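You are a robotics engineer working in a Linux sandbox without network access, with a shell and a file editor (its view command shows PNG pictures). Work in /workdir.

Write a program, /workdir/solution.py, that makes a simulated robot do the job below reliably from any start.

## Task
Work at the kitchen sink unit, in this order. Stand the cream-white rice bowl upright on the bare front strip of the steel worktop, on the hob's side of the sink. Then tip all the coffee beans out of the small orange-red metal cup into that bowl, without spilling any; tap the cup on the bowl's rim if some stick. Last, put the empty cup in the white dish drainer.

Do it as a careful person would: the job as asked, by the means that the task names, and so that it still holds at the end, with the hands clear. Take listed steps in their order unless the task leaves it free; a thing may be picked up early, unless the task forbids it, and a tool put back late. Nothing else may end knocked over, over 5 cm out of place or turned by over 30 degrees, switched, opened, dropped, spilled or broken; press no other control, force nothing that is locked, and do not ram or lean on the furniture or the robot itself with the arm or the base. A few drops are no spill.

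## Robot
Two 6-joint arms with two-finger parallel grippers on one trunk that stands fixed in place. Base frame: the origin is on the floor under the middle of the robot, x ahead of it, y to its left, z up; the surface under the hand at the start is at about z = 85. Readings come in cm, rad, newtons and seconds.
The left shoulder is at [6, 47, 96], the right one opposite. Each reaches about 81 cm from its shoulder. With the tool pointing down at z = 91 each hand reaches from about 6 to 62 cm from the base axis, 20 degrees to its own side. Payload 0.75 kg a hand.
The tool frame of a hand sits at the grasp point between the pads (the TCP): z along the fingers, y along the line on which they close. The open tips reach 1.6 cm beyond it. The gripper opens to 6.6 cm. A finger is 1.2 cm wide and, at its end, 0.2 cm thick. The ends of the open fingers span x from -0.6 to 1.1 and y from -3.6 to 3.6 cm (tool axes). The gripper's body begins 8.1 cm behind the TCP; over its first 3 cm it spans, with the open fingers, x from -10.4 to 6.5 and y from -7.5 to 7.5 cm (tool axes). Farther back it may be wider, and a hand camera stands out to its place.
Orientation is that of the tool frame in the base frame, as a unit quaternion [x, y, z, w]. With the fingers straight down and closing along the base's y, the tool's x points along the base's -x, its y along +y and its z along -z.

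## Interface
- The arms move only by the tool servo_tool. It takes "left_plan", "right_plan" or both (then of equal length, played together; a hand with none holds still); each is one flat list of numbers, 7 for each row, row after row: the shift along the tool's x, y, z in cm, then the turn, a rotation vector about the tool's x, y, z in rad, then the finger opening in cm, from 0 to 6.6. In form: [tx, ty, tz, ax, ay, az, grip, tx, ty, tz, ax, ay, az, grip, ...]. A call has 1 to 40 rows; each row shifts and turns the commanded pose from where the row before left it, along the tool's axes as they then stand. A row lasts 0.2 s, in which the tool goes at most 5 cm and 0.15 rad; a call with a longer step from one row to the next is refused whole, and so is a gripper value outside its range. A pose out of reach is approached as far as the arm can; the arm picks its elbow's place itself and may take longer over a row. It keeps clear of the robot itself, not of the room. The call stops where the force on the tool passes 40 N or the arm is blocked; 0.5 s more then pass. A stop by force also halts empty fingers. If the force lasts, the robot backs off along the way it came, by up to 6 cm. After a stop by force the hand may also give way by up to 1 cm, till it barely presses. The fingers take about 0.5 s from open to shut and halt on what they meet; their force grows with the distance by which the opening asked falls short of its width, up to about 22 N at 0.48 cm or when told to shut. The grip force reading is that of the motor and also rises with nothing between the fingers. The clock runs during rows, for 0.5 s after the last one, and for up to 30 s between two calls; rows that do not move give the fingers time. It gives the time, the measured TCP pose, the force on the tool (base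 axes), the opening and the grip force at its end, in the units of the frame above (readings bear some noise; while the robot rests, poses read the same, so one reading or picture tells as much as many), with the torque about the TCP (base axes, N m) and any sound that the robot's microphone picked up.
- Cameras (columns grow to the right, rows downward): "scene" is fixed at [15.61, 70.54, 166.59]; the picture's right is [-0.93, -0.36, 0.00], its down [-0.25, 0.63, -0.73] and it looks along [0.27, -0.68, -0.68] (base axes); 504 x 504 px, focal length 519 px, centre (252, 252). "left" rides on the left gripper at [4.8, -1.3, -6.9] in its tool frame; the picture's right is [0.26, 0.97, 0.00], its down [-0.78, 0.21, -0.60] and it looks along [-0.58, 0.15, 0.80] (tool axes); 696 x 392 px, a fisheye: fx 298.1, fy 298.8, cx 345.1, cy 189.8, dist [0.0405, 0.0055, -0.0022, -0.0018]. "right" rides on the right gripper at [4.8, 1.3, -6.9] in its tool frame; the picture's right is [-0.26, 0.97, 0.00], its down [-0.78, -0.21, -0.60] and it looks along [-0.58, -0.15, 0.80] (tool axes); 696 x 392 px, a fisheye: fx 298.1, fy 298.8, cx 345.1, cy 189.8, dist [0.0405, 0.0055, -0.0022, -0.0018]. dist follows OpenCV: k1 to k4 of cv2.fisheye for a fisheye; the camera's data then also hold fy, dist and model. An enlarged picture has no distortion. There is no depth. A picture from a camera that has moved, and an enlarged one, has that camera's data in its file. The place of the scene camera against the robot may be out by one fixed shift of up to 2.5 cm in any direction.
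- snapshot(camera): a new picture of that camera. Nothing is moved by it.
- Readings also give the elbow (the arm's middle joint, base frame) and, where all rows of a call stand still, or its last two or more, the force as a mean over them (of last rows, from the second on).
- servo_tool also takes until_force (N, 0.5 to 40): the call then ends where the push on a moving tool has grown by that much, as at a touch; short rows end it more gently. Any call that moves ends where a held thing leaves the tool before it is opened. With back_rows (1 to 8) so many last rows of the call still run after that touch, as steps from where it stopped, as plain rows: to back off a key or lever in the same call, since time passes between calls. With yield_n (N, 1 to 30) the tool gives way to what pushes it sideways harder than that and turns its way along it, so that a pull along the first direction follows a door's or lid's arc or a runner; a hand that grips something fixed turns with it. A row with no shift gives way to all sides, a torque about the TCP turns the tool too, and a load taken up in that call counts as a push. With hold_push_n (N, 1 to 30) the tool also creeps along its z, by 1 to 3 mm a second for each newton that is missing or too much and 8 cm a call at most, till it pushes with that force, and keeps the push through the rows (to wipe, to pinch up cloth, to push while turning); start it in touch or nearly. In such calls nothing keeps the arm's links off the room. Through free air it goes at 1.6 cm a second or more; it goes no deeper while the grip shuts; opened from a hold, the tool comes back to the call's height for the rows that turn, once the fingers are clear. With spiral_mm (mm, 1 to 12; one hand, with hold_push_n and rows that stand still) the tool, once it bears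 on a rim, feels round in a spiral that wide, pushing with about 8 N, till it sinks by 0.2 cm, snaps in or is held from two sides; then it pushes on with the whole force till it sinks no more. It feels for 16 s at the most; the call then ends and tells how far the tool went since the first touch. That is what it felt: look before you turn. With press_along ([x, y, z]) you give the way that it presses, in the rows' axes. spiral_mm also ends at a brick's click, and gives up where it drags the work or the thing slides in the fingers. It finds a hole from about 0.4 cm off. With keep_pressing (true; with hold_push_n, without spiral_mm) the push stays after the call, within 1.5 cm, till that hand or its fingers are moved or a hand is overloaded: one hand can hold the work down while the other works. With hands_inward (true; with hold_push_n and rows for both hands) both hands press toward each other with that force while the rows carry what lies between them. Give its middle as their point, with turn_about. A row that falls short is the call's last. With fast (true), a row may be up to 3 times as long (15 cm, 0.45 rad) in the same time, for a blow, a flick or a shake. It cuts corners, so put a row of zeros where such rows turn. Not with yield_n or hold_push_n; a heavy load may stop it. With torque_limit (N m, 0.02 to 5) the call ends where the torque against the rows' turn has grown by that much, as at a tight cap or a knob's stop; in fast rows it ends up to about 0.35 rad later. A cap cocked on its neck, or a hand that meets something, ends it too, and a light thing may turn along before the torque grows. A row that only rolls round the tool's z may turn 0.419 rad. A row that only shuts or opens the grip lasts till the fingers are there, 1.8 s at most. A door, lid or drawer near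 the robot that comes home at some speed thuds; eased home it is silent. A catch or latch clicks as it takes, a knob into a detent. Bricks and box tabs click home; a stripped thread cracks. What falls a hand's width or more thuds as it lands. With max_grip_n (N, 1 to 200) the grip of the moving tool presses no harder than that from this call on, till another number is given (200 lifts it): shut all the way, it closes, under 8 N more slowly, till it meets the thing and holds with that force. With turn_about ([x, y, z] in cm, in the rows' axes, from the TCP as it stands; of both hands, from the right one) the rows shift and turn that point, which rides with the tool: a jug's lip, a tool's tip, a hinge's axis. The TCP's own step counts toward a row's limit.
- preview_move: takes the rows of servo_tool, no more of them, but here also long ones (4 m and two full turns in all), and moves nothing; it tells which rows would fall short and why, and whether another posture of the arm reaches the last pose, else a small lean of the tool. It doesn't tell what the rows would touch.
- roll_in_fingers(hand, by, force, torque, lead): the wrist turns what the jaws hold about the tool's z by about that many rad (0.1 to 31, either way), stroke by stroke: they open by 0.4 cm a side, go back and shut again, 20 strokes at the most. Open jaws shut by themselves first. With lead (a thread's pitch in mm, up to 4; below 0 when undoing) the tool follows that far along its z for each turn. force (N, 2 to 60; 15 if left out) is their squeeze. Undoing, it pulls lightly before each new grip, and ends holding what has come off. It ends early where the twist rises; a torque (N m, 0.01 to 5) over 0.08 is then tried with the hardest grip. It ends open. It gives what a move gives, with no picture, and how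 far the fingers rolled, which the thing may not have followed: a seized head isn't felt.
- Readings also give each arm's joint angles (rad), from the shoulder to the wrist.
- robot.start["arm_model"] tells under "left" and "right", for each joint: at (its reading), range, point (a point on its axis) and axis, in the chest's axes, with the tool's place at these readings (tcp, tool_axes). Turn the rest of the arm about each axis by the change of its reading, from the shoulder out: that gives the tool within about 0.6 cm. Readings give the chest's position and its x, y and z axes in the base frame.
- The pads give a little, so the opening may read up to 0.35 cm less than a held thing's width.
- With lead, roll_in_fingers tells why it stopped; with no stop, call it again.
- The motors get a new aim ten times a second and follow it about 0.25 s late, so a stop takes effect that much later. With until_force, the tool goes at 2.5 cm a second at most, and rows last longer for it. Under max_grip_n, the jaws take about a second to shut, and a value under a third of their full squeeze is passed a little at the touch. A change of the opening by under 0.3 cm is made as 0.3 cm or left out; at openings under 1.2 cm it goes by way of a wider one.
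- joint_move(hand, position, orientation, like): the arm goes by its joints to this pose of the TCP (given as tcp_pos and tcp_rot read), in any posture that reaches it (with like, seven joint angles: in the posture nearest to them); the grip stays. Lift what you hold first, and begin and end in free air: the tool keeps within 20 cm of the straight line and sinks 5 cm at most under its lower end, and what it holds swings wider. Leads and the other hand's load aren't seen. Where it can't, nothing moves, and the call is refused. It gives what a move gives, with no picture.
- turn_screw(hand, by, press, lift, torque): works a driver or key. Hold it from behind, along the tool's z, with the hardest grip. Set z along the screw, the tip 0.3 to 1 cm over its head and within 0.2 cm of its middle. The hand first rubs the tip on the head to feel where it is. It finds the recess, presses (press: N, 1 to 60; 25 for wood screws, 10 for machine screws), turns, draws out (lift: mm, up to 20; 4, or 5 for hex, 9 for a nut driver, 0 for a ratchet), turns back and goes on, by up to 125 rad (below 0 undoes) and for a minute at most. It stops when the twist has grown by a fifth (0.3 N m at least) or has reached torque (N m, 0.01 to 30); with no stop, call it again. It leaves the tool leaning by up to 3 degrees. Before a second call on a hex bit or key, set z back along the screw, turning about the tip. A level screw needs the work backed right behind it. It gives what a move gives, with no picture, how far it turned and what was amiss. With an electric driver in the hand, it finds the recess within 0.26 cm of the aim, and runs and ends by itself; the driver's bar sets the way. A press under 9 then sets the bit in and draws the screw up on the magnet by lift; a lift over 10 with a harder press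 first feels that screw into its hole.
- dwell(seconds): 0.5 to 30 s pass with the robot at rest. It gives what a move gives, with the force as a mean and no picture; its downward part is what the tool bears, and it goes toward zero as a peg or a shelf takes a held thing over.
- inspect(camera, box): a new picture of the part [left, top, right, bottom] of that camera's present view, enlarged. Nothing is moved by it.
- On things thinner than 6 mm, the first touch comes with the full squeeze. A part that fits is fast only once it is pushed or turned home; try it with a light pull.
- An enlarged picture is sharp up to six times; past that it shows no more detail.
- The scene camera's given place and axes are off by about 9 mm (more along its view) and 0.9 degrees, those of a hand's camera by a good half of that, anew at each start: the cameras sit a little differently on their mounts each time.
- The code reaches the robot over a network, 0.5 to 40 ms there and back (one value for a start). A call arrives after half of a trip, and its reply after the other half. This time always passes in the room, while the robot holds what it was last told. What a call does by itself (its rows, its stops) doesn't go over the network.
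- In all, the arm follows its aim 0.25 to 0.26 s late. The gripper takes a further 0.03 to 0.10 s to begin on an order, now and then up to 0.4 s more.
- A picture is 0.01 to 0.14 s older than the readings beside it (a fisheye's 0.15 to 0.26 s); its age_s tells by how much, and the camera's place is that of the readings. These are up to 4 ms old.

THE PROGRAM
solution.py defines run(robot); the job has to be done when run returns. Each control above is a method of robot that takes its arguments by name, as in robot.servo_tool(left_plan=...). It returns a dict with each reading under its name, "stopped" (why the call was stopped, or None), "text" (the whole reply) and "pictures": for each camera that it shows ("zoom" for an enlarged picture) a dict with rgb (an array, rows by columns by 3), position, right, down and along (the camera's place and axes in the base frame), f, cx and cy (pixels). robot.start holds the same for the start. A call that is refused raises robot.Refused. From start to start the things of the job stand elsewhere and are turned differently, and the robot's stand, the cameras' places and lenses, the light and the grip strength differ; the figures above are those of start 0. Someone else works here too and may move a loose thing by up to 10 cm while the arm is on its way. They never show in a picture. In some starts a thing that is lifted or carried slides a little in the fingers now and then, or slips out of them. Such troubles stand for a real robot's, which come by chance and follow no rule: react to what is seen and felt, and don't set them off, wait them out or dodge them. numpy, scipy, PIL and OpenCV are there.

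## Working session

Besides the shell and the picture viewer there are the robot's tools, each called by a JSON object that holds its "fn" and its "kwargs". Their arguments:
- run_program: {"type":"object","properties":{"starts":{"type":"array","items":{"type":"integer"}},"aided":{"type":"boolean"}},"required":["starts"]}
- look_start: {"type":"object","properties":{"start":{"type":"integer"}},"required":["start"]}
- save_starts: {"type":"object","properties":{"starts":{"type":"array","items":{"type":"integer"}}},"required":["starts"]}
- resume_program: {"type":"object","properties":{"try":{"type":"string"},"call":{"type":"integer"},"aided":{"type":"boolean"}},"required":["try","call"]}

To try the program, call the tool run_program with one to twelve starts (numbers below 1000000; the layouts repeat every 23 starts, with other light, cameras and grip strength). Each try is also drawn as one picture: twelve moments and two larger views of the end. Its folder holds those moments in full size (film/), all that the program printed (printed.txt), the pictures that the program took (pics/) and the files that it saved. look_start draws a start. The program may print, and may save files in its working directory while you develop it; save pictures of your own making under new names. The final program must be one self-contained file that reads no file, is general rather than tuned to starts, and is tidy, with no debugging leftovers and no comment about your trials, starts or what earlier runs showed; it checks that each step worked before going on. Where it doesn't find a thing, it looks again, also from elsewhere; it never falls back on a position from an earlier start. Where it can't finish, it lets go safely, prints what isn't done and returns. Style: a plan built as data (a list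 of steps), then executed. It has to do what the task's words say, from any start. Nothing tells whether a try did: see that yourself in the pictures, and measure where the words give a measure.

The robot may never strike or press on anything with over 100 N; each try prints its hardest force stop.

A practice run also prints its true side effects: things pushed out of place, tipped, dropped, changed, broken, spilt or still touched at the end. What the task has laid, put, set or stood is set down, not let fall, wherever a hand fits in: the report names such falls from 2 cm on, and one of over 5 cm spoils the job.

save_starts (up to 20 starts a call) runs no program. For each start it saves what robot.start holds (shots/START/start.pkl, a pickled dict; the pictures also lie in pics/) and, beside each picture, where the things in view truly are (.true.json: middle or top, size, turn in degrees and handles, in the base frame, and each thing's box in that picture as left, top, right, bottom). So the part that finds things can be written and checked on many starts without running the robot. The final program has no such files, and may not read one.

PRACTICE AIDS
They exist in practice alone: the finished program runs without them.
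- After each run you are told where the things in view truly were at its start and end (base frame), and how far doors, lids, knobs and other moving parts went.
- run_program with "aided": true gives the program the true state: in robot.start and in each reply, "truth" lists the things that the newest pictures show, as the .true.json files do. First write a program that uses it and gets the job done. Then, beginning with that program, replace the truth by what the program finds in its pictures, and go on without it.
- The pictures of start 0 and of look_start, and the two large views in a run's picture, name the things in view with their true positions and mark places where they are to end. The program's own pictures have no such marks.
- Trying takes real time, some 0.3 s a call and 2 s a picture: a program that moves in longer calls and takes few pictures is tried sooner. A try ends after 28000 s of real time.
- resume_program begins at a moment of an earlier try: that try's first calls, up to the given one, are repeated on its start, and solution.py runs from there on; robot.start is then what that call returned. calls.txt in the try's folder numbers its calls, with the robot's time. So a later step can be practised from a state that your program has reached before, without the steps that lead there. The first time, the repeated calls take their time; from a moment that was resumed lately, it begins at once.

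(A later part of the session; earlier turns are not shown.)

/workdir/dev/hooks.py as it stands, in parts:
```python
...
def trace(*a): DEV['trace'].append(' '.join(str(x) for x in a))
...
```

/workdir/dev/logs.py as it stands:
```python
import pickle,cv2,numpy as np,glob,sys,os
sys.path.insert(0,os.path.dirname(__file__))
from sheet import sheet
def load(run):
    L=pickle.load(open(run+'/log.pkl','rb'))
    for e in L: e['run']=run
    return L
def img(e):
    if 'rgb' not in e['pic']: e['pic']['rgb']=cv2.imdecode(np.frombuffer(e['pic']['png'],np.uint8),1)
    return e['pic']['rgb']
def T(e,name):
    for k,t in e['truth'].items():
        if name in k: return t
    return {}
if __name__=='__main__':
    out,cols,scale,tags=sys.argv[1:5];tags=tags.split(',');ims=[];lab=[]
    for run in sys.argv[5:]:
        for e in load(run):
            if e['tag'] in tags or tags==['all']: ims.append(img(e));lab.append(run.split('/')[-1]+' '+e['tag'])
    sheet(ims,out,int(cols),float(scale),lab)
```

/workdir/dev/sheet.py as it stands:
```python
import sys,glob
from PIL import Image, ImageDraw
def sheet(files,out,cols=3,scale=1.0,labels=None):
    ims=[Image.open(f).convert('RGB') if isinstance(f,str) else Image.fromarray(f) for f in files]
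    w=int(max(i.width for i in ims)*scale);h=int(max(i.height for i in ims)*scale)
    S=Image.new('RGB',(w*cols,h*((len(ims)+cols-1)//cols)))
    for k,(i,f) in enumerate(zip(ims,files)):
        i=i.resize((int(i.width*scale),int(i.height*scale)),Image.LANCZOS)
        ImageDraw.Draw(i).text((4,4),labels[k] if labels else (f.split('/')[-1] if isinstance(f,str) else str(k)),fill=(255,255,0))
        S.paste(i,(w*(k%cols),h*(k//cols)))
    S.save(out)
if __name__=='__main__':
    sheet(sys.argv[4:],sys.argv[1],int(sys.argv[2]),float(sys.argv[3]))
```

{"fn": "run_program", "kwargs": {"starts": [25,37,38,36], "aided": true}}

```text
start 25: the program ran to its end; ended at 260 s after 170 calls; force stops 1, the hardest at 40 N; side effects: none; picture: runs/013_start25/film.png
truly, at the start (base frame, cm): rice bowl middle [51.0, -7.1, 89.0], turned 0.0 degrees; steel worktop top [32.0, -38.0, 85.0], turned 0.0 degrees; coffee bean cup middle [28.2, -4.4, 87.5], turned 148.0 degrees; dish drainer middle [54.7, -7.3, 90.1], turned 8.0 degrees; induction hob lower button middle [41.7, -43.2, 86.6], slid to -0.0 (shut 0.0, open 0.2); induction hob higher button middle [41.7, -47.2, 86.6], slid to -0.0 (shut 0.0, open 0.2); kitchen tap spout middle [58.8, 24.3, 97.7], turned to 0.0 degrees (shut -35.0, open 35.0); drip tub middle [54.7, -7.3, 89.6], turned 8.0 degrees; induction hob power button middle [41.7, -52.2, 86.6], slid to -0.0 (shut 0.0, open 0.2)
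truly, at the end (base frame, cm): rice bowl middle [30.1, -43.8, 88.0], turned -138.0 degrees; steel worktop top [32.0, -38.0, 85.0], turned 0.0 degrees; coffee bean cup middle [60.1, -19.5, 96.8], turned 120.0 degrees; dish drainer middle [54.2, -6.9, 90.1], turned 8.0 degrees; induction hob lower button middle [41.7, -43.2, 86.6], slid to -0.0 (shut 0.0, open 0.2); induction hob higher button middle [41.7, -47.2, 86.6], slid to -0.0 (shut 0.0, open 0.2); induction hob power button middle [41.7, -52.2, 86.6], slid to -0.0 (shut 0.0, open 0.2); kitchen tap spout middle [58.8, 24.3, 97.7], turned to 0.0 degrees (shut -35.0, open 35.0); kitchen light switch middle [21.3, -88.3, 122.3], turned to 5.0 degrees (shut -5.0, open 5.0)
truly, parts that move: induction hob lower button slides from 0 (shut) to 2 (open) mm: -0 at the start, -0 to -0 on the way, -0 at the end; induction hob higher button slides from 0 (shut) to 2 (open) mm: -0 at the start, -0 to -0 on the way, -0 at the end; kitchen tap spout turns from -35 (shut) to 35 (open) degrees: 0 at the start, 0 to 0 on the way, 0 at the end; induction hob power button slides from 0 (shut) to 2 (open) mm: -0 at the start, -0 to -0 on the way, -0 at the end; kitchen tap lever turns from 0 (shut) to 25 (open) degrees: -0 at the start, -0 to -0 on the way, -0 at the end; kitchen tap heat collar turns from -40 (shut) to 40 (open) degrees: -0 at the start, -0 to -0 on the way, -0 at the end; window crescent latch turns from 0 (shut) to 170 (open) degrees: -0 at the start, -0 to -0 on the way, -0 at the end; kitchen light switch turns from -5 (shut) to 5 (open) degrees: 5 at the start, 5 to 5 on the way, 5 at the end
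Trouble, trying to stand the bowl on the front strip: the right arm was stopped: stopped in row 2 (right hand): the force on the tool passed its limit at 40 N (the readings are from after the stop); the commanded pose is now the measured one.
Trouble, trying to put the cup in the drainer: the cup is not in the drainer.
Trouble, trying to take the cup: there is no way to pour from the cup.
Trouble, trying to take the cup: there is no way to pour from the cup.
Trouble, trying to take the cup: there is no way to pour from the cup.
Trouble, trying to take the cup: there is no way to pour from the cup.
Not done: take the cup; put the cup in the drainer.

start 37: the program ran to its end; ended at 159 s after 103 calls; force stops 5, the hardest at 40 N; side effects: none; picture: runs/013_start37/film.png
truly, at the start (base frame, cm): rice bowl middle [51.0, -2.1, 89.0], turned 0.0 degrees; steel worktop top [32.0, -33.0, 85.0], turned 0.0 degrees; coffee bean cup middle [27.8, -5.9, 87.7], turned -127.0 degrees; dish drainer middle [54.7, -2.3, 90.1], turned 8.0 degrees; induction hob lower button middle [41.7, -38.2, 86.6], slid to -0.0 (shut 0.0, open 0.2); kitchen tap spout middle [58.8, 29.3, 97.7], turned to 0.0 degrees (shut -35.0, open 35.0); induction hob higher button middle [41.7, -42.2, 86.6], slid to -0.0 (shut 0.0, open 0.2); induction hob power button middle [41.7, -47.2, 86.6], slid to -0.0 (shut 0.0, open 0.2); drip tub middle [54.7, -2.3, 89.6], turned 8.0 degrees
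truly, at the end (base frame, cm): rice bowl middle [51.8, -3.3, 89.0], turned 10.0 degrees; steel worktop top [32.0, -33.0, 85.0], turned 0.0 degrees; coffee bean cup middle [27.8, -5.9, 87.7], turned -127.0 degrees; dish drainer middle [54.7, -2.3, 90.1], turned 8.0 degrees; induction hob higher button middle [41.7, -42.2, 86.6], slid to -0.0 (shut 0.0, open 0.2); induction hob power button middle [41.7, -47.2, 86.6], slid to -0.0 (shut 0.0, open 0.2); induction hob lower button middle [41.7, -38.2, 86.6], slid to -0.0 (shut 0.0, open 0.2); kitchen light switch middle [21.3, -83.3, 122.3], turned to 5.0 degrees (shut -5.0, open 5.0); kitchen tap spout middle [58.8, 29.3, 97.7], turned to 0.0 degrees (shut -35.0, open 35.0)
truly, parts that move: induction hob lower button slides from 0 (shut) to 2 (open) mm: -0 at the start, -0 to -0 on the way, -0 at the end; kitchen tap spout turns from -35 (shut) to 35 (open) degrees: 0 at the start, 0 to 0 on the way, 0 at the end; induction hob higher button slides from 0 (shut) to 2 (open) mm: -0 at the start, -0 to -0 on the way, -0 at the end; induction hob power button slides from 0 (shut) to 2 (open) mm: -0 at the start, -0 to -0 on the way, -0 at the end; kitchen tap lever turns from 0 (shut) to 25 (open) degrees: -0 at the start, -0 to -0 on the way, -0 at the end; kitchen light switch turns from -5 (shut) to 5 (open) degrees: 5 at the start, 5 to 5 on the way, 5 at the end
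Trouble, trying to stand the bowl on the front strip: the right arm was stopped: stopped in row 3 (right hand): the force on the tool passed its limit at 40 N (the readings are from after the stop); the commanded pose is now the measured one.
Trouble, trying to stand the bowl on the front strip: the right arm was stopped: stopped in row 2 (right hand): the force on the tool passed its limit at 40 N (the readings are from after the stop); the commanded pose is now the measured one.
Trouble, trying to stand the bowl on the front strip: the right arm was stopped: stopped in row 2 (right hand): the force on the tool passed its limit at 40 N (the readings are from after the stop); the commanded pose is now the measured one.
Trouble, trying to stand the bowl on the front strip: the right arm was stopped: stopped in row 2 (right hand): the force on the tool passed its limit at 40 N (the readings are from after the stop); the commanded pose is now the measured one.
Trouble, trying to stand the bowl on the front strip: the right arm was stopped: stopped in row 2 (right hand): the force on the tool passed its limit at 40 N (the readings are from after the stop); the commanded pose is now the measured one.
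Not done: take the bowl; stand the bowl on the front strip; take the cup; tip the beans into the bowl; get the last bean out of the cup; put the cup in the drainer.

start 38: the program ran to its end; ended at 327 s after 230 calls; force stops 3, the hardest at 40 N; side effects: none; picture: runs/013_start38/film.png
truly, at the start (base frame, cm): rice bowl middle [51.0, -2.1, 89.0], turned 0.0 degrees; steel worktop top [32.0, -33.0, 85.0], turned 0.0 degrees; coffee bean cup middle [26.9, -13.9, 87.8], turned -76.0 degrees; dish drainer middle [54.7, -2.3, 90.1], turned 8.0 degrees; induction hob lower button middle [41.7, -38.2, 86.6], slid to -0.0 (shut 0.0, open 0.2); kitchen tap spout middle [58.8, 29.3, 97.7], turned to 0.0 degrees (shut -35.0, open 35.0); induction hob higher button middle [41.7, -42.2, 86.6], slid to -0.0 (shut 0.0, open 0.2); induction hob power button middle [41.7, -47.2, 86.6], slid to -0.0 (shut 0.0, open 0.2); drip tub middle [54.7, -2.3, 89.6], turned 8.0 degrees
truly, at the end (base frame, cm): rice bowl middle [29.8, -39.0, 88.0], turned -147.0 degrees; steel worktop top [32.0, -33.0, 85.0], turned 0.0 degrees; coffee bean cup middle [62.3, 0.7, 88.6], turned -90.0 degrees; dish drainer middle [54.7, -2.3, 90.1], turned 8.0 degrees; induction hob higher button middle [41.7, -42.2, 86.6], slid to -0.0 (shut 0.0, open 0.2); induction hob power button middle [41.7, -47.2, 86.6], slid to -0.0 (shut 0.0, open 0.2); induction hob lower button middle [41.7, -38.2, 86.6], slid to -0.0 (shut 0.0, open 0.2); kitchen light switch middle [21.3, -83.3, 122.3], turned to 5.0 degrees (shut -5.0, open 5.0); kitchen tap spout middle [58.8, 29.3, 97.7], turned to 0.0 degrees (shut -35.0, open 35.0)
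truly, parts that move: induction hob lower button slides from 0 (shut) to 2 (open) mm: -0 at the start, -0 to -0 on the way, -0 at the end; kitchen tap spout turns from -35 (shut) to 35 (open) degrees: 0 at the start, 0 to 0 on the way, 0 at the end; induction hob higher button slides from 0 (shut) to 2 (open) mm: -0 at the start, -0 to -0 on the way, -0 at the end; induction hob power button slides from 0 (shut) to 2 (open) mm: -0 at the start, -0 to -0 on the way, -0 at the end; kitchen tap lever turns from 0 (shut) to 25 (open) degrees: -0 at the start, -0 to -0 on the way, -0 at the end; window crescent latch turns from 0 (shut) to 170 (open) degrees: -0 at the start, -0 to -0 on the way, -0 at the end; kitchen tap heat collar turns from -40 (shut) to 40 (open) degrees: -0 at the start, -0 to -0 on the way, -0 at the end; kitchen light switch turns from -5 (shut) to 5 (open) degrees: 5 at the start, 5 to 5 on the way, 5 at the end
Trouble, trying to stand the bowl on the front strip: the right arm was stopped: stopped in row 2 (right hand): the force on the tool passed its limit at 40 N (the readings are from after the stop); the commanded pose is now the measured one.
Trouble, trying to stand the bowl on the front strip: the right arm was stopped: stopped in row 2 (right hand): the force on the tool passed its limit at 40 N (the readings are from after the stop); the commanded pose is now the measured one.
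Trouble, trying to stand the bowl on the front strip: the right arm was stopped: stopped in row 2 (right hand): the force on the tool passed its limit at 40 N (the readings are from after the stop); the commanded pose is now the measured one.
The job is done.

start 36: the program ran to its end; ended at 402 s after 251 calls; force stops 0; side effects: none; picture: runs/013_start36/film.png
truly, at the start (base frame, cm): rice bowl middle [51.0, 17.9, 89.0], turned 0.0 degrees; steel worktop top [32.0, -13.0, 85.0], turned 0.0 degrees; coffee bean cup middle [27.2, 19.8, 87.7], turned 137.0 degrees; dish drainer middle [54.7, 17.7, 90.1], turned 8.0 degrees; induction hob power button middle [41.7, -27.2, 86.6], slid to -0.0 (shut 0.0, open 0.2); induction hob higher button middle [41.7, -22.2, 86.6], slid to -0.0 (shut 0.0, open 0.2); induction hob lower button middle [41.7, -18.2, 86.6], slid to -0.0 (shut 0.0, open 0.2); drip tub middle [54.7, 17.7, 89.6], turned 8.0 degrees
truly, at the end (base frame, cm): rice bowl middle [30.6, -2.7, 88.0], turned -27.0 degrees; steel worktop top [32.0, -13.0, 85.0], turned 0.0 degrees; coffee bean cup middle [59.5, 16.5, 88.5], turned 106.0 degrees; dish drainer middle [54.8, 17.9, 90.1], turned 8.0 degrees; induction hob power button middle [41.7, -27.2, 86.6], slid to -0.0 (shut 0.0, open 0.2); kitchen tap spout middle [58.8, 49.3, 97.7], turned to 0.0 degrees (shut -35.0, open 35.0); induction hob higher button middle [41.7, -22.2, 86.6], slid to -0.0 (shut 0.0, open 0.2); induction hob lower button middle [41.7, -18.2, 86.6], slid to -0.0 (shut 0.0, open 0.2)
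truly, parts that move: induction hob power button slides from 0 (shut) to 2 (open) mm: -0 at the start, -0 to -0 on the way, -0 at the end; induction hob higher button slides from 0 (shut) to 2 (open) mm: -0 at the start, -0 to -0 on the way, -0 at the end; induction hob lower button slides from 0 (shut) to 2 (open) mm: -0 at the start, -0 to -0 on the way, -0 at the end; kitchen tap spout turns from -35 (shut) to 35 (open) degrees: 0 at the start, 0 to 0 on the way, 0 at the end; kitchen tap lever turns from 0 (shut) to 25 (open) degrees: -0 at the start, -0 to -0 on the way, -0 at the end; kitchen tap heat collar turns from -40 (shut) to 40 (open) degrees: -0 at the start, -0 to -0 on the way, -0 at the end; window crescent latch turns from 0 (shut) to 170 (open) degrees: -0 at the start, -0 to -0 on the way, -0 at the end
Trouble, trying to stand the bowl on the front strip: the bowl is not on the strip.
Trouble, trying to stand the bowl on the front strip: the bowl is not on the strip.
Trouble, trying to take the bowl: the bowl is no longer where it was.
The job is done.
```

```bash
cd /workdir && cat > dev/v.sh <<'E'
#!/bin/bash
# v.sh run [from-pattern] [lines]
sed -e 's/np.float64//g; s/array//g; s/the readings are from after.*one.//; s/  */ /g; s/\[ /[/g' /workdir/runs/$1/trace.txt | grep -v "survey/look_round" | awk -v p="${2:-.}" '$0~p{f=1} f' | head -${3:-60} | cut -c1-${4:-200}
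E
chmod +x dev/v.sh; dev/v.sh 013_start37 . 52
```

```text
1 l 1.4 survey/park/travel/move p [24.36 43.92 115.83] -goal [0.36 -0.08 -0.17] F [11. 0. 10.] gap 6.6 B [51.0, -2.1, 89.0] 1 C [27.8, -5.9, 87.7] 5
 CAL [0. -0.05 0.02 1.22 0.98 -2.18] [0.82 0.05 -0.94] 3.4s
 fit [56.56 -35.71 86.62] tilt 0 shift [0.06 0.04 0.02] support 1.0
 NOTE hob [56.56 -35.71 86.62] tilt 0 true [32.0, -33.0, 85.0]
 fit [53.96 -1.75 94.27] tilt 1 shift [0.21 0.25 -0.33] support 0.75
 NOTE drainer [53.96 -1.75 94.27] tilt 1 true [54.7, -2.3, 90.1]
 fit [50.24 -1.78 91.75] tilt 2 shift [0.24 0.22 -0.25] support 1.0
 NOTE bowl [50.24 -1.78 91.75] tilt 2 true [51.0, -2.1, 89.0]
 fit [27.32 -5.74 90.08] tilt 6 shift [0.07 -0.99 -0.02] support 1.0
 NOTE cup [27.32 -5.74 90.08] tilt 6 true [27.8, -5.9, 87.7]
 PLAN cup_grasp right 0.0s (([27.14, -5.7 , 88.29]), 'yaw 40 lean 55')
 PLAN stowage right 1.4s (([57.14, -2.81, 89.4 ]), 'yaw 0 lean 55')
 PLAN cup_grasp left 0.0s (([27.14, -5.7 , 88.29]), 'yaw -40 lean 55')
 PLAN stowage left 1.1s (([55.87, -4.5 , 89.4 ]), 'yaw -30 lean 55')
 PLAN pour right 0.2s (-30, -1)
 PLAN bowl_move right 0.3s [(([46.14, -5.22, 90.9 ]), '40/19'), (([30.63, -38.18, 90.05]), '80/23'), (([31.56, -32.91, 90.9 ]), '0/180')]
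35 r 54.2 take_bowl/locate/travel/move p [45.89 -5.36 103.69] -goal [-0.18 0.09 0.06] F [6. 7. 7.] gap 6.6 B [51.0, -2.1, 89.0] 1 C [27.8, -5.9, 87.7] 5
36 r 55.2 take_bowl/locate p [45.99 -5.38 103.66] -goal [-0.08 0.07 0.03] F [7. 7. 7.] gap 6.6 B [51.0, -2.1, 89.0] 1 C [27.8, -5.9, 87.7] 5
37 PIC 11 take_bowl/locate
 fit [50.21 -1.81 91.8 ] tilt 2 shift [0.21 -0.06 -0.2 ] support [0.99]
 fit [50.21 -1.8 91.79] tilt 2 shift [-0.02 -0.03 0.05] support [0.99]
 NOTE bowl [50.21 -1.81 91.8 ] tilt 2 true [51.0, -2.1, 89.0]
 PLAN cup_grasp right 0.0s (([27.14, -5.7 , 88.29]), 'yaw 40 lean 55')
 PLAN stowage right 1.1s (([57.14, -2.81, 89.4 ]), 'yaw 0 lean 55')
 PLAN cup_grasp left 0.0s (([27.14, -5.7 , 88.29]), 'yaw -40 lean 55')
 PLAN stowage left 1.0s (([55.87, -4.5 , 89.4 ]), 'yaw -30 lean 55')
 PLAN pour right 0.2s (-30, -1)
 PLAN bowl_move right 0.3s [(([46.12, -5.25, 90.95]), '40/19'), (([30.64, -38.18, 90.05]), '80/23'), (([31.56, -32.91, 90.9 ]), '0/180')]
38 r 61.6 take_bowl/pick_up/travel/move p [44.19 -6.84 96.82] -goal [0.07 0.08 -1.69] F [17. 19. 3.] gap 6.6 B [51.0, -2.1, 89.0] 1 C [27.8, -5.9, 87.7] 5
39 r 62.8 take_bowl/pick_up/track p [43.99 -7.05 97.42] -goal [-0.13 -0.13 -1.1 ] F [0. -0. -10.] gap 3.5 B [51.0, -2.1, 89.0] 1 C [27.8, -5.9, 87.7] 5
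40 r 64.0 take_bowl/pick_up/settle p [44.19 -6.9 99.15] -goal [0.07 0.02 0.64] F [-4. -6. -9.] gap 3.5 B [51.0, -2.1, 89.0] 1 C [27.8, -5.9, 87.7] 5
41 r 64.9 take_bowl/pick_up/settle p [44.28 -6.78 99.08] -goal [0.16 0.14 0.56] F [14. 14. 6.] gap 3.5 B [51.0, -2.1, 89.0] 1 C [27.8, -5.9, 87.7] 5
42 r 65.8 take_bowl/pick_up/settle p [44.12 -6.91 98.19] -goal [-0. 0.01 -0.32] F [16. 17. 4.] gap 3.5 B [51.0, -2.1, 89.0] 1 C [27.8, -5.9, 87.7] 5
43 r 66.7 take_bowl/pick_up/settle p [44.08 -6.95 98.2 ] -goal [-0.04 -0.03 -0.31] F [4. 3. -5.] gap 3.5 B [51.0, -2.1, 89.0] 1 C [27.8, -5.9, 87.7] 5
44 r 67.6 take_bowl/pick_up p [44.07 -6.95 98.22] -goal [-0.05 -0.03 -0.29] F [8. 8. -2.] gap 3.5 B [51.0, -2.1, 89.0] 1 C [27.8, -5.9, 87.7] 5
45 PIC 12 take_bowl/pick_up
 fit [50.4 -1.75 91.56] tilt 3 shift [0.19 0.06 -0.25] support [0.82]
 NOTE bowl [50.4 -1.75 91.56] tilt 3 true [51.0, -2.1, 89.0]
46 r 69.0 take_bowl/pick_up/track p [44.91 -6.1 97.14] -goal [-0.28 0.03 2.18] F [-3. -2. 3.] gap 3.5 B [51.0, -2.1, 89.0] 1 C [27.8, -5.9, 87.7] 5
47 r 70.1 take_bowl/pick_up/settle p [45.29 -6.04 95.3 ] -goal [0.11 0.09 0.34] F [2. 4. 6.] gap 3.5 B [51.0, -2.1, 89.0] 1 C [27.8, -5.9, 87.7] 5
48 r 71.0 take_bowl/pick_up/settle p [45.22 -6.14 94.82] -goal [0.03 -0.01 -0.14] F [3. 5. 6.] gap 3.5 B [51.0, -2.1, 89.0] 1 C [27.8, -5.9, 87.7] 5
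49 r 72.0 take_bowl/pick_up p [45.21 -6.15 94.78] -goal [0.02 -0.02 -0.18] F [2. 4. 6.] gap 3.5 B [51.0, -2.1, 89.0] 1 C [27.8, -5.9, 87.7] 5
50 PIC 13 take_bowl/pick_up
 fit [50.39 -1.78 91.61] tilt 2 shift [-0.01 -0.04 0.05] support [0.65]
 NOTE bowl [50.39 -1.78 91.61] tilt 2 true [51.0, -2.1, 89.0]
51 r 73.0 take_bowl/pick_up/track p [45.47 -5.91 93.52] -goal [-0.08 -0.09 -0.03] F [-2. -2. 5.] gap 3.5 B [51.0, -2.1, 89.0] 1 C [27.8, -5.9, 87.7] 5
52 r 73.9 take_bowl/pick_up/track p [45.73 -5.65 91.92] -goal [-0.19 -0.12 -0.24] F [-9. -9. 1.] gap 3.5 B [51.0, -2.1, 89.0] 1 C [27.8, -5.9, 87.7] 5
53 r 74.8 take_bowl/pick_up/track p [46.21 -5.36 90.51] -goal [-0.08 -0.14 -0.25] F [-15. -13. -0.] gap 3.5 B [51.0, -2.1, 89.0] 1 C [27.8, -5.9, 87.7] 5
54 r 75.7 take_bowl/pick_up/settle p [46.37 -5.19 90.76] -goal [0.08 0.03 0. ] F [-17. -18. -2.] gap 3.5 B [51.0, -2.1, 89.0] 1 C [27.8, -5.9, 87.7] 5
55 r 77.4 take_bowl/pick_up/set_grip p [46.44 -5.17 90.84] -goal [0.15 0.05 0.08] F [-14. -15. -0.] gap 0.49 B [51.1, -2.3, 89.1] 2 C [27.8, -5.9, 87.7] 5
56 r 79.1 take_bowl/pick_up/move p [46.1 -5.49 91.86] -goal [-0.19 -0.26 -1.9 ] F [-6. -7. -9.] gap 0.49 B [50.7, -2.7, 89.9] 2 C [27.8, -5.9, 87.7] 5
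57 r 81.6 stand_bowl/move p [45.19 -6.25 100.33] -goal [0.15 0.02 -2.67] F [0. 1. -10.] gap 0.49 B [49.8, -3.5, 98.2] 3 C [27.8, -5.9, 87.7] 5
```

```bash
cd /workdir && dev/v.sh 013_start25 "stow_cup" 45; echo; dev/v.sh 013_start36 "stand_bowl" 40
```

```text
144 r 221.3 stow_cup/locate/travel/move p [42.67 -19.93 109.74] -goal [0.11 0.29 -0.79] F [3. 1. 1.] gap 5.15 ['stops so far: 1, the hardest at 40 N'] B [30.1, -43.8, 88.0] 0 C [43.2, -20.1, 109.5] 74
145 r 222.2 stow_cup/locate p [42.67 -19.92 109.74] -goal [0.11 0.3 -0.79] F [2. 2. 0.] gap 5.15 ['stops so far: 1, the hardest at 40 N'] B [30.1, -43.8, 88.0] 0 C [43.2, -20.1, 109.5] 74
146 PIC 27 stow_cup/locate
 fit [58.28 -13.53 95.02] tilt 0 shift [-0.22 -0.03 0.42] support [0.46]
 fit [53.37 -6.44 94.46] tilt 1 shift [-0.08 -0.04 0.18] support [0.22]
 NOTE drainer [58.28 -13.53 95.02] tilt 0 true [54.7, -7.3, 90.1]
147 r 224.5 stow_cup/check_grip p [42.68 -19.94 109.74] -goal [0.12 0.28 -0.79] F [2. 2. 0.] gap 5.15 ['stops so far: 1, the hardest at 40 N'] B [30.1, -43.8, 88.0] 0 C [43.3, -20.1, 109.5] 74
148 PIC 28 stow_cup/check_grip
 fit [43.94 -21.16 110.15] tilt 74 shift [0.01 -0. 0.11] support [0.93]
 HELD [-1.52 -0.02 -0.96] lean 54
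 PLAN stowage right 1.4s (([62.36, -15.71, 89.41]), 'yaw 0 lean 54')
149 r 229.8 stow_cup/travel/move p [53.22 -19.56 101.13] -goal [0.21 0.16 -1.87] F [14. 14. 0.] gap 5.15 ['stops so far: 1, the hardest at 40 N'] B [30.1, -43.8, 88.0] 0 C [54.4, -20.4, 100.3] 2
150 r 231.3 stow_cup/move p [59.6 -15.55 99.04] -goal [-0.33 0.16 -0.64] F [-15. -12. -3.] gap 5.15 ['stops so far: 1, the hardest at 40 N'] B [30.1, -43.8, 88.0] 0 C [60.8, -16.4, 98.3] 1
151 r 232.2 stow_cup/check_grip p [59.68 -15.54 99.07] -goal [-0.25 0.17 -0.61] F [-15. -13. -2.] gap 5.15 ['stops so far: 1, the hardest at 40 N'] B [30.1, -43.8, 88.0] 0 C [60.9, -16.4, 98.3] 1
152 PIC 29 stow_cup/check_grip
 fit [59.8 -15.54 100.77] tilt 1 shift [0.04 0.02 -0.01] support [0.98]
 HELD [-1.53 -0.01 -0.92] lean 54
153 r 233.6 stow_cup/set_down/track p [61.13 -15.53 97.35] -goal [-0.17 0.19 1.25] F [-14. -8. 7.] gap 5.15 ['stops so far: 1, the hardest at 40 N'] B [30.1, -43.8, 88.0] 0 C [62.3, -16.4, 96.7] 2
154 r 235.4 stow_cup/set_down/track p [62.83 -15.64 95.72] -goal [0.52 0.09 3.1 ] F [-9. -5. 19.] gap 4.77 ['stops so far: 1, the hardest at 40 N'] B [30.1, -43.8, 88.0] 0 C [63.6, -16.5, 96.7] 1
155 r 236.3 stow_cup/set_down/track p [63.18 -15.53 95.61] -goal [0.87 0.2 4.59] F [-4. 1. 34.] gap 4.77 ['stops so far: 1, the hardest at 40 N'] B [30.1, -43.8, 88.0] 0 C [63.9, -16.4, 96.7] 1
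156 r 237.2 stow_cup/set_down/lower_to_touch p [63.22 -15.53 95.61] -goal [0.9 0.2 4.59] F [-9. -3. 34.] gap 4.77 ['stops so far: 1, the hardest at 40 N'] B [30.1, -43.8, 88.0] 0 C [64.0, -16.4, 96.7]
157 r 238.4 stow_cup/set_down/lower_to_touch p [63.27 -15.51 95.59] -goal [0.96 0.22 4.57] F [-15. -9. 34.] gap 4.77 ['stops so far: 1, the hardest at 40 N'] B [30.1, -43.8, 88.0] 0 C [64.0, -16.4, 96
158 r 239.3 stow_cup/set_down/lower_to_touch p [63.25 -15.51 95.55] -goal [-0.02 0. -0.04] F [-16. -12. 29.] gap 4.77 ['stops so far: 1, the hardest at 40 N'] B [30.1, -43.8, 88.0] 0 C [64.0, -16.4, 9
159 r 240.8 stow_cup/set_down/set_grip p [63.38 -15.67 95.3 ] -goal [0.11 -0.16 -0.29] F [-4. -3. 30.] gap 6.6 ['stops so far: 1, the hardest at 40 N'] B [30.1, -43.8, 88.0] 0 C [63.9, -16.7, 95.6] 27
160 r 243.9 stow_cup/set_down/move p [59.83 -15.96 96.31] -goal [-0. 0.03 -2.8 ] F [6. 5. -7.] gap 6.57 ['stops so far: 1, the hardest at 40 N'] B [30.1, -43.8, 88.0] 0 C [60.6, -16.9, 96.4] 25
161 r 245.2 stow_cup/set_down/settle p [59.86 -16.01 98.32] -goal [0.02 -0.02 -0.78] F [-0. -2. -9.] gap 6.57 ['stops so far: 1, the hardest at 40 N'] B [30.1, -43.8, 88.0] 0 C [60.6, -17.0, 96.5] 19
162 r 247.8 stow_cup/locate/travel/move p [59.01 -17.92 99.09] -goal [-0.2 0.18 -0.45] F [-14. -6. -3.] gap 6.57 ['stops so far: 1, the hardest at 40 N'] B [30.1, -43.8, 88.0] 0 C [60.2, -19.1, 96.8] 
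163 r 248.7 stow_cup/locate p [59.02 -17.92 99.09] -goal [-0.19 0.18 -0.45] F [-14. -6. -3.] gap 6.57 ['stops so far: 1, the hardest at 40 N'] B [30.1, -43.8, 88.0] 0 C [60.2, -19.1, 96.8] 1
164 PIC 30 stow_cup/locate
 fit [78.37 -11.11 91.29] tilt 6 shift [2.12 2.39 1.19] support [0.71]
 fit [63.49 -15.7 91.13] tilt 6 shift [1.01 0.04 -0.07] support [0.55]
 NOTE cup [78.37 -11.11 91.29] tilt 6 true [60.2, -19.1, 96.8]
>>> Trouble, trying to put the cup in the drainer: the cup is not in the drainer.
165 r 250.2 recover/move p [59.04 -17.92 99.09] -goal [-0.17 0.18 -0.45] F [-13. -6. -3.] gap 6.57 ['stops so far: 1, the hardest at 40 N'] B [30.1, -43.8, 88.0] 0 C [60.2, -19.1, 96.8] 1
 PLAN cup_grasp right 0.0s None
 PLAN cup_grasp left 0.0s None
>>> Trouble, trying to take the cup: there is no way to pour from the cup.
166 r 251.6 recover/move p [59.05 -17.93 99.09] -goal [-0.16 0.17 -0.45] F [-12. -5. -2.] gap 6.57 ['stops so far: 1, the hardest at 40 N'] B [30.1, -43.8, 88.0] 0 C [60.2, -19.1, 96.8] 1
 PLAN cup_grasp right 0.0s None
 PLAN cup_grasp left 0.0s None
>>> Trouble, trying to take the cup: there is no way to pour from the cup.
167 r 252.9 recover/move p [59.06 -17.93 99.08] -goal [-0.15 0.17 -0.46] F [-10. -5. -1.] gap 6.57 ['stops so far: 1, the hardest at 40 N'] B [30.1, -43.8, 88.0] 0 C [60.2, -19.1, 96.8] 1
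 PLAN cup_grasp right 0.0s None
 PLAN cup_grasp left 0.0s None
>>> Trouble, trying to take the cup: there is no way to pour from the cup.

85 l 138.7 stand_bowl/move p [46.72 14.38 101.73] -goal [0.13 -0.16 -1.27] F [-6. 8. -10.] gap 0.22 B [49.0, 17.5, 99.1] 1 C [27.2, 19.8, 87.7] 5
86 l 139.8 stand_bowl/settle p [46.56 14.45 102.82] -goal [-0.03 -0.08 -0.18] F [-7. 8. -10.] gap 0.22 B [48.9, 17.5, 100.2] 1 C [27.2, 19.8, 87.7] 5
87 l 145.7 stand_bowl/move p [28.27 1.01 99.85] -goal [0.14 -0.21 -1.46] F [6. -18. 2.] gap 0.22 B [24.8, 0.8, 94.2] 41 C [27.2, 19.8, 87.7] 5
88 l 147.0 stand_bowl/set_down/track p [28.42 0.87 98.57] -goal [-0.22 -0.06 0.89] F [2. -7. 4.] gap 0.22 B [25.0, 0.6, 92.9] 41 C [27.2, 19.8, 87.7] 5
89 l 148.3 stand_bowl/set_down/track p [29.06 0.65 94.83] -goal [-0.08 0.01 0.78] F [1. -2. 5.] gap 0.22 B [25.6, 0.3, 89.2] 42 C [27.2, 19.8, 87.7] 5
90 l 149.4 stand_bowl/set_down/track p [30.05 0.27 94.3 ] -goal [0.9 -0.36 2.65] F [5. -5. 22.] gap 0.36 B [26.1, 0.1, 89.1] 35 C [27.2, 19.8, 87.7] 5
91 l 150.3 stand_bowl/set_down/lower_to_touch p [30.24 0.24 94.21] -goal [1.09 -0.4 2.56] F [6. -6. 24.] gap 0.42 B [26.2, 0.1, 89.1] 33 C [27.2, 19.8, 87.7] 5
92 l 151.2 stand_bowl/set_down/lower_to_touch p [30.32 0.21 94.17] -goal [1.17 -0.43 2.52] F [6. -5. 25.] gap 0.42 B [26.2, 0.0, 89.0] 33 C [27.2, 19.8, 87.7] 5
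93 l 152.2 stand_bowl/set_down/lower_to_touch p [30.33 0.3 94.14] -goal [0.01 0.09 -0.03] F [2. 3. 15.] gap 0.42 B [26.2, 0.1, 89.0] 33 C [27.2, 19.8, 87.7] 5
94 l 153.7 stand_bowl/set_down/set_grip p [29.66 0.66 92.09] -goal [-0.66 0.45 -2.08] F [2. -0. 5.] gap 3.54 B [26.4, 0.2, 89.0] 32 C [27.2, 19.8, 87.7] 5
95 l 156.9 stand_bowl/set_down/move p [28.39 1.45 100.93] -goal [0.15 0.04 -1.83] F [2. -2. -8.] gap 3.52 B [28.4, -0.6, 88.0] 0 C [27.2, 19.8, 87.7] 5
96 l 158.1 stand_bowl/set_down/settle p [28.32 1.36 102.58] -goal [0.08 -0.05 -0.18] F [0. -0. -9.] gap 3.52 B [28.4, -0.6, 88.0] 0 C [27.2, 19.8, 87.7] 5
97 l 160.4 stand_bowl/locate/travel/move p [35.6 0.27 104.86] -goal [-0.1 0.04 0.15] F [-15. 18. -8.] gap 6.6 B [28.4, -0.6, 88.0] 0 C [27.2, 19.8, 87.7] 5
98 l 161.3 stand_bowl/locate p [35.61 0.26 104.87] -goal [-0.09 0.03 0.17] F [-14. 16. -8.] gap 6.6 B [28.4, -0.6, 88.0] 0 C [27.2, 19.8, 87.7] 5
99 PIC 25 stand_bowl/locate
 fit [29.72 0.15 90.8 ] tilt 2 shift [-0.03 0.15 -0.1 ] support [0.85]
 fit [33.87 -2.08 91.98] tilt 1 shift [0.09 -0.04 1.08] support [0.35]
 NOTE bowl [29.72 0.15 90.8 ] tilt 2 true [28.4, -0.6, 88.0]
>>> Trouble, trying to stand the bowl on the front strip: the bowl is not on the strip.
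100 l 162.8 recover/move p [35.63 0.26 104.87] -goal [-0.07 0.03 0.17] F [-13. 15. -7.] gap 6.6 B [28.4, -0.6, 88.0] 0 C [27.2, 19.8, 87.7] 5
 PLAN cup_grasp left 0.0s (([28.42, 20.6 , 88.82]), 'yaw 45 lean 55')
 PLAN stowage left 1.3s (([59.17, 16.3 , 89.4 ]), 'yaw 0 lean 55')
 PLAN cup_grasp right 0.0s (([28.42, 20.6 , 88.82]), 'yaw 55 lean 55')
 PLAN stowage right 0.3s None
 PLAN pour left 0.1s None
 PLAN pour left 0.1s None
 PLAN pour left 0.1s None
 PLAN pour left 0.1s None
 PLAN pour left 0.1s None
 PLAN pour left 0.1s None
 PLAN pour left 0.0s None
 PLAN pour left 0.1s None
 PLAN pour left 0.1s None
 PLAN pour left 0.1s None
 PLAN pour left 0.0s None
 PLAN pour left 0.1s None
 PLAN pour left 0.1s None
 PLAN pour left 0.1s None
 PLAN pour left 0.0s None
 PLAN pour left 0.1s None
```

```bash
cd /workdir && dev/v.sh 013_start37 "^57 " 8 300; dev/v.sh 013_start36 "PLAN bowl_move left" 3 300; grep -n "pick_up/set_grip" -A2 runs/013_start36/trace.txt | cut -c1-200; dev/v.sh 013_start38 "stand_bowl" 9 260; python3 dev/logs.py /tmp/a.png 3 0.8 stow_cup/locate,pour/aim_at_bowl runs/013_start{25,38,36}
```

```text
57 r 81.6 stand_bowl/move p [45.19 -6.25 100.33] -goal [0.15 0.02 -2.67] F [0. 1. -10.] gap 0.49 B [49.8, -3.5, 98.2] 3 C [27.8, -5.9, 87.7] 5
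58 r 83.0 stand_bowl/settle p [45.12 -6.27 103.35] -goal [0.08 0. 0.35] F [-6. -7. -11.] gap 0.49 B [49.7, -3.5, 101.3] 3 C [27.8, -5.9, 87.7] 5
59 r 90.1 stand_bowl/move p [30.5 -39.36 101.19] -goal [0.07 -0.03 -0.12] F [11. 0. 2.] gap 0.4 B [30.6, -42.0, 96.2] 43 C [27.8, -5.9, 87.7] 5
60 r 91.4 stand_bowl/set_down/track p [30.49 -38.77 98.19] -goal [-0.04 -0.02 0.51] F [1. -1. 7.] gap 0.4 B [30.7, -41.4, 93.2] 43 C [27.8, -5.9, 87.7] 5
61 r 92.7 stand_bowl/set_down/track p [30.61 -38.17 94.33] -goal [-0.03 0.01 0.28] F [1. -2. 6.] gap 0.4 B [30.9, -40.8, 89.3] 43 C [27.8, -5.9, 87.7] 5
62 r 94.3 stand_bowl/set_down/track p [31.16 -37.34 93.39] -goal [0.53 0.84 1.74] F [-4. -1. 3.] gap 0.52 ['stops so far: 1, the hardest at 40 N', 'stopped in row 3 (right hand): the force on the tool passed its limit at 40 N (] B [31.2, -40.4, 88.8] 36 C [27.8, -5.9, 87.7] 5
>>> Trouble, trying to stand the bowl on the front strip: the right arm was stopped: stopped in row 3 (right hand): the force on the tool passed its limit at 40 N (
63 r 96.8 stand_bowl/move p [30.47 -39.39 102.18] -goal [-0.1 0.04 -0.82] F [2. -0. -11.] gap 0.34 ['stops so far: 1, the hardest at 40 N'] B [30.8, -42.0, 97.2] 44 C [27.8, -5.9, 87.7] 5
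 PLAN bowl_move left 2.3s [(([45.92, 15.28, 91.12]), '40/19'), (([26.95, 0.26, 90.05]), '-30/23'), (([31.58, -2.42, 90.9 ]), '0/180')]
35 r 61.1 take_bowl/choose_arm/survey/park/travel/move p [24.33 -43.81 115.85] -goal [0.33 0.19 -0.15] F [10. 2. 9.] gap 6.6 B [51.0, 17.9, 89.0] 1 C [27.2, 19.8, 87.7] 5
 CAL [0. 0.12 -0.07 3.34 -0.82 -2.35] [-0.17 0.41 -0.03] 3.3s
163:83 l 134.3 take_bowl/pick_up/set_grip p [48.03 15.8  91.11] -goal [ 0.19  0.22 -0.03] F [-3.  1.  8.] gap 0.23  B [50.4, 18.7, 89.3] 6 C [27.2, 19.8, 87.7] 5
164-84 l 136.2 take_bowl/pick_up/move p [47.73 15.59 93.09] -goal [-0.1   0.01 -1.04] F [-8.  9. -7.] gap 0.23  B [50.1, 18.6, 90.5] 1 C [27.2, 19.8, 87.7] 5
165-85 l 138.7 stand_bowl/move p [ 46.72  14.38 101.73] -goal [ 0.13 -0.16 -1.27] F [ -6.   8. -10.] gap 0.22  B [49.0, 17.5, 99.1] 1 C [27.2, 19.8, 87.7] 5
--
260:117 l 191.1 take_bowl/pick_up/set_grip p [24.43  0.22 89.87] -goal [ 0.13  0.08 -0.15] F [-4.  4.  4.] gap 0.22  B [28.3, -0.1, 88.2] 6 C [27.2, 19.8, 87.7] 5
261-118 l 192.8 take_bowl/pick_up/move p [24.36  0.41 91.31] -goal [ 0.06  0.28 -1.71] F [-1.  5. -8.] gap 0.22  B [28.3, 0.2, 89.5] 4 C [27.2, 19.8, 87.7] 5
262-119 l 195.3 stand_bowl/move p [ 22.52   0.08 100.63] -goal [ 0.17 -0.05 -2.37] F [  1.  -2. -10.] gap 0.22  B [26.4, 0.0, 98.9] 4 C [27.2, 19.8, 87.7] 5
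--
412:165 l 282.7 take_cup/pick_up/set_grip p [28.09 20.39 88.64] -goal [0.04 0.06 0.06] F [-1.  0.  6.] gap 5.33  B [30.7, -2.7, 88.0] 0 C [27.2, 19.9, 87.8] 5
413-166 l 284.4 take_cup/pick_up/move p [28.11 20.56 90.43] -goal [ 0.06  0.23 -1.15] F [ 1.  0. -9.] gap 5.33  B [30.7, -2.7, 88.0] 0 C [27.2, 20.1, 89.6] 5
414-167 l 285.3 take_cup/check_grip p [28.11 20.55 90.46] -goal [ 0.06  0.22 -1.12] F [  0.  -0. -11.] gap 5.33  B [30.7, -2.7, 88.0] 0 C [27.2, 20.1, 89.6] 5
57 r 81.5 stand_bowl/move p [46.46 -6.7 100.39] -goal [0.28 0.08 -2.61] F [0. 0. -10.] gap 0.48 B [50.0, -3.5, 98.1] 3 C [26.9, -13.9, 87.8] 6
58 r 82.8 stand_bowl/settle p [46.32 -6.74 102.74] -goal [0.14 0.04 -0.26] F [-1. -1. -9.] gap 0.48 B [49.9, -3.6, 100.5] 2 C [26.9, -13.9, 87.8] 6
59 r 89.9 stand_bowl/move p [31.39 -39.81 101.09] -goal [0.04 0.09 -0.22] F [10. 1. 2.] gap 0.48 B [30.3, -42.2, 96.1] 42 C [26.9, -13.9, 87.8] 6
60 r 91.2 stand_bowl/set_down/track p [31.45 -39.4 98.11] -goal [-0. -0.08 0.43] F [0. -2. 5.] gap 0.48 B [30.4, -41.8, 93.1] 42 C [26.9, -13.9, 87.8] 6
61 r 92.6 stand_bowl/set_down/track p [31.58 -38.69 94.16] -goal [0.02 0.06 0.11] F [1. -2. 5.] gap 0.48 B [30.5, -41.0, 89.1] 42 C [26.9, -13.9, 87.8] 6
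62 r 93.7 stand_bowl/set_down/track p [32.3 -37.98 93.36] -goal [0.75 0.77 1.71] F [-3. 3. 35.] gap 0.64 B [30.9, -40.6, 88.8] 36 C [26.9, -13.9, 87.8] 6
63 r 94.6 stand_bowl/set_down/lower_to_touch p [32.35 -37.86 93.29] -goal [0.8 0.89 1.64] F [-3. 3. 38.] gap 0.69 B [30.9, -40.6, 88.8] 34 C [26.9, -13.9, 87.8] 6
64 r 95.5 stand_bowl/set_down/lower_to_touch p [32.36 -37.81 93.27] -goal [0.81 0.94 1.62] F [-2. -0. 3.] gap 0.71 ['stops so far: 1, the hardest at 40 N', 'stopped in row 2 (right hand): the force on the tool passed its limit at 40 N (] B [31.0, -40.6, 88.8] 
>>> Trouble, trying to stand the bowl on the front strip: the right arm was stopped: stopped in row 2 (right hand): the force on the tool passed its limit at 40 N (
```

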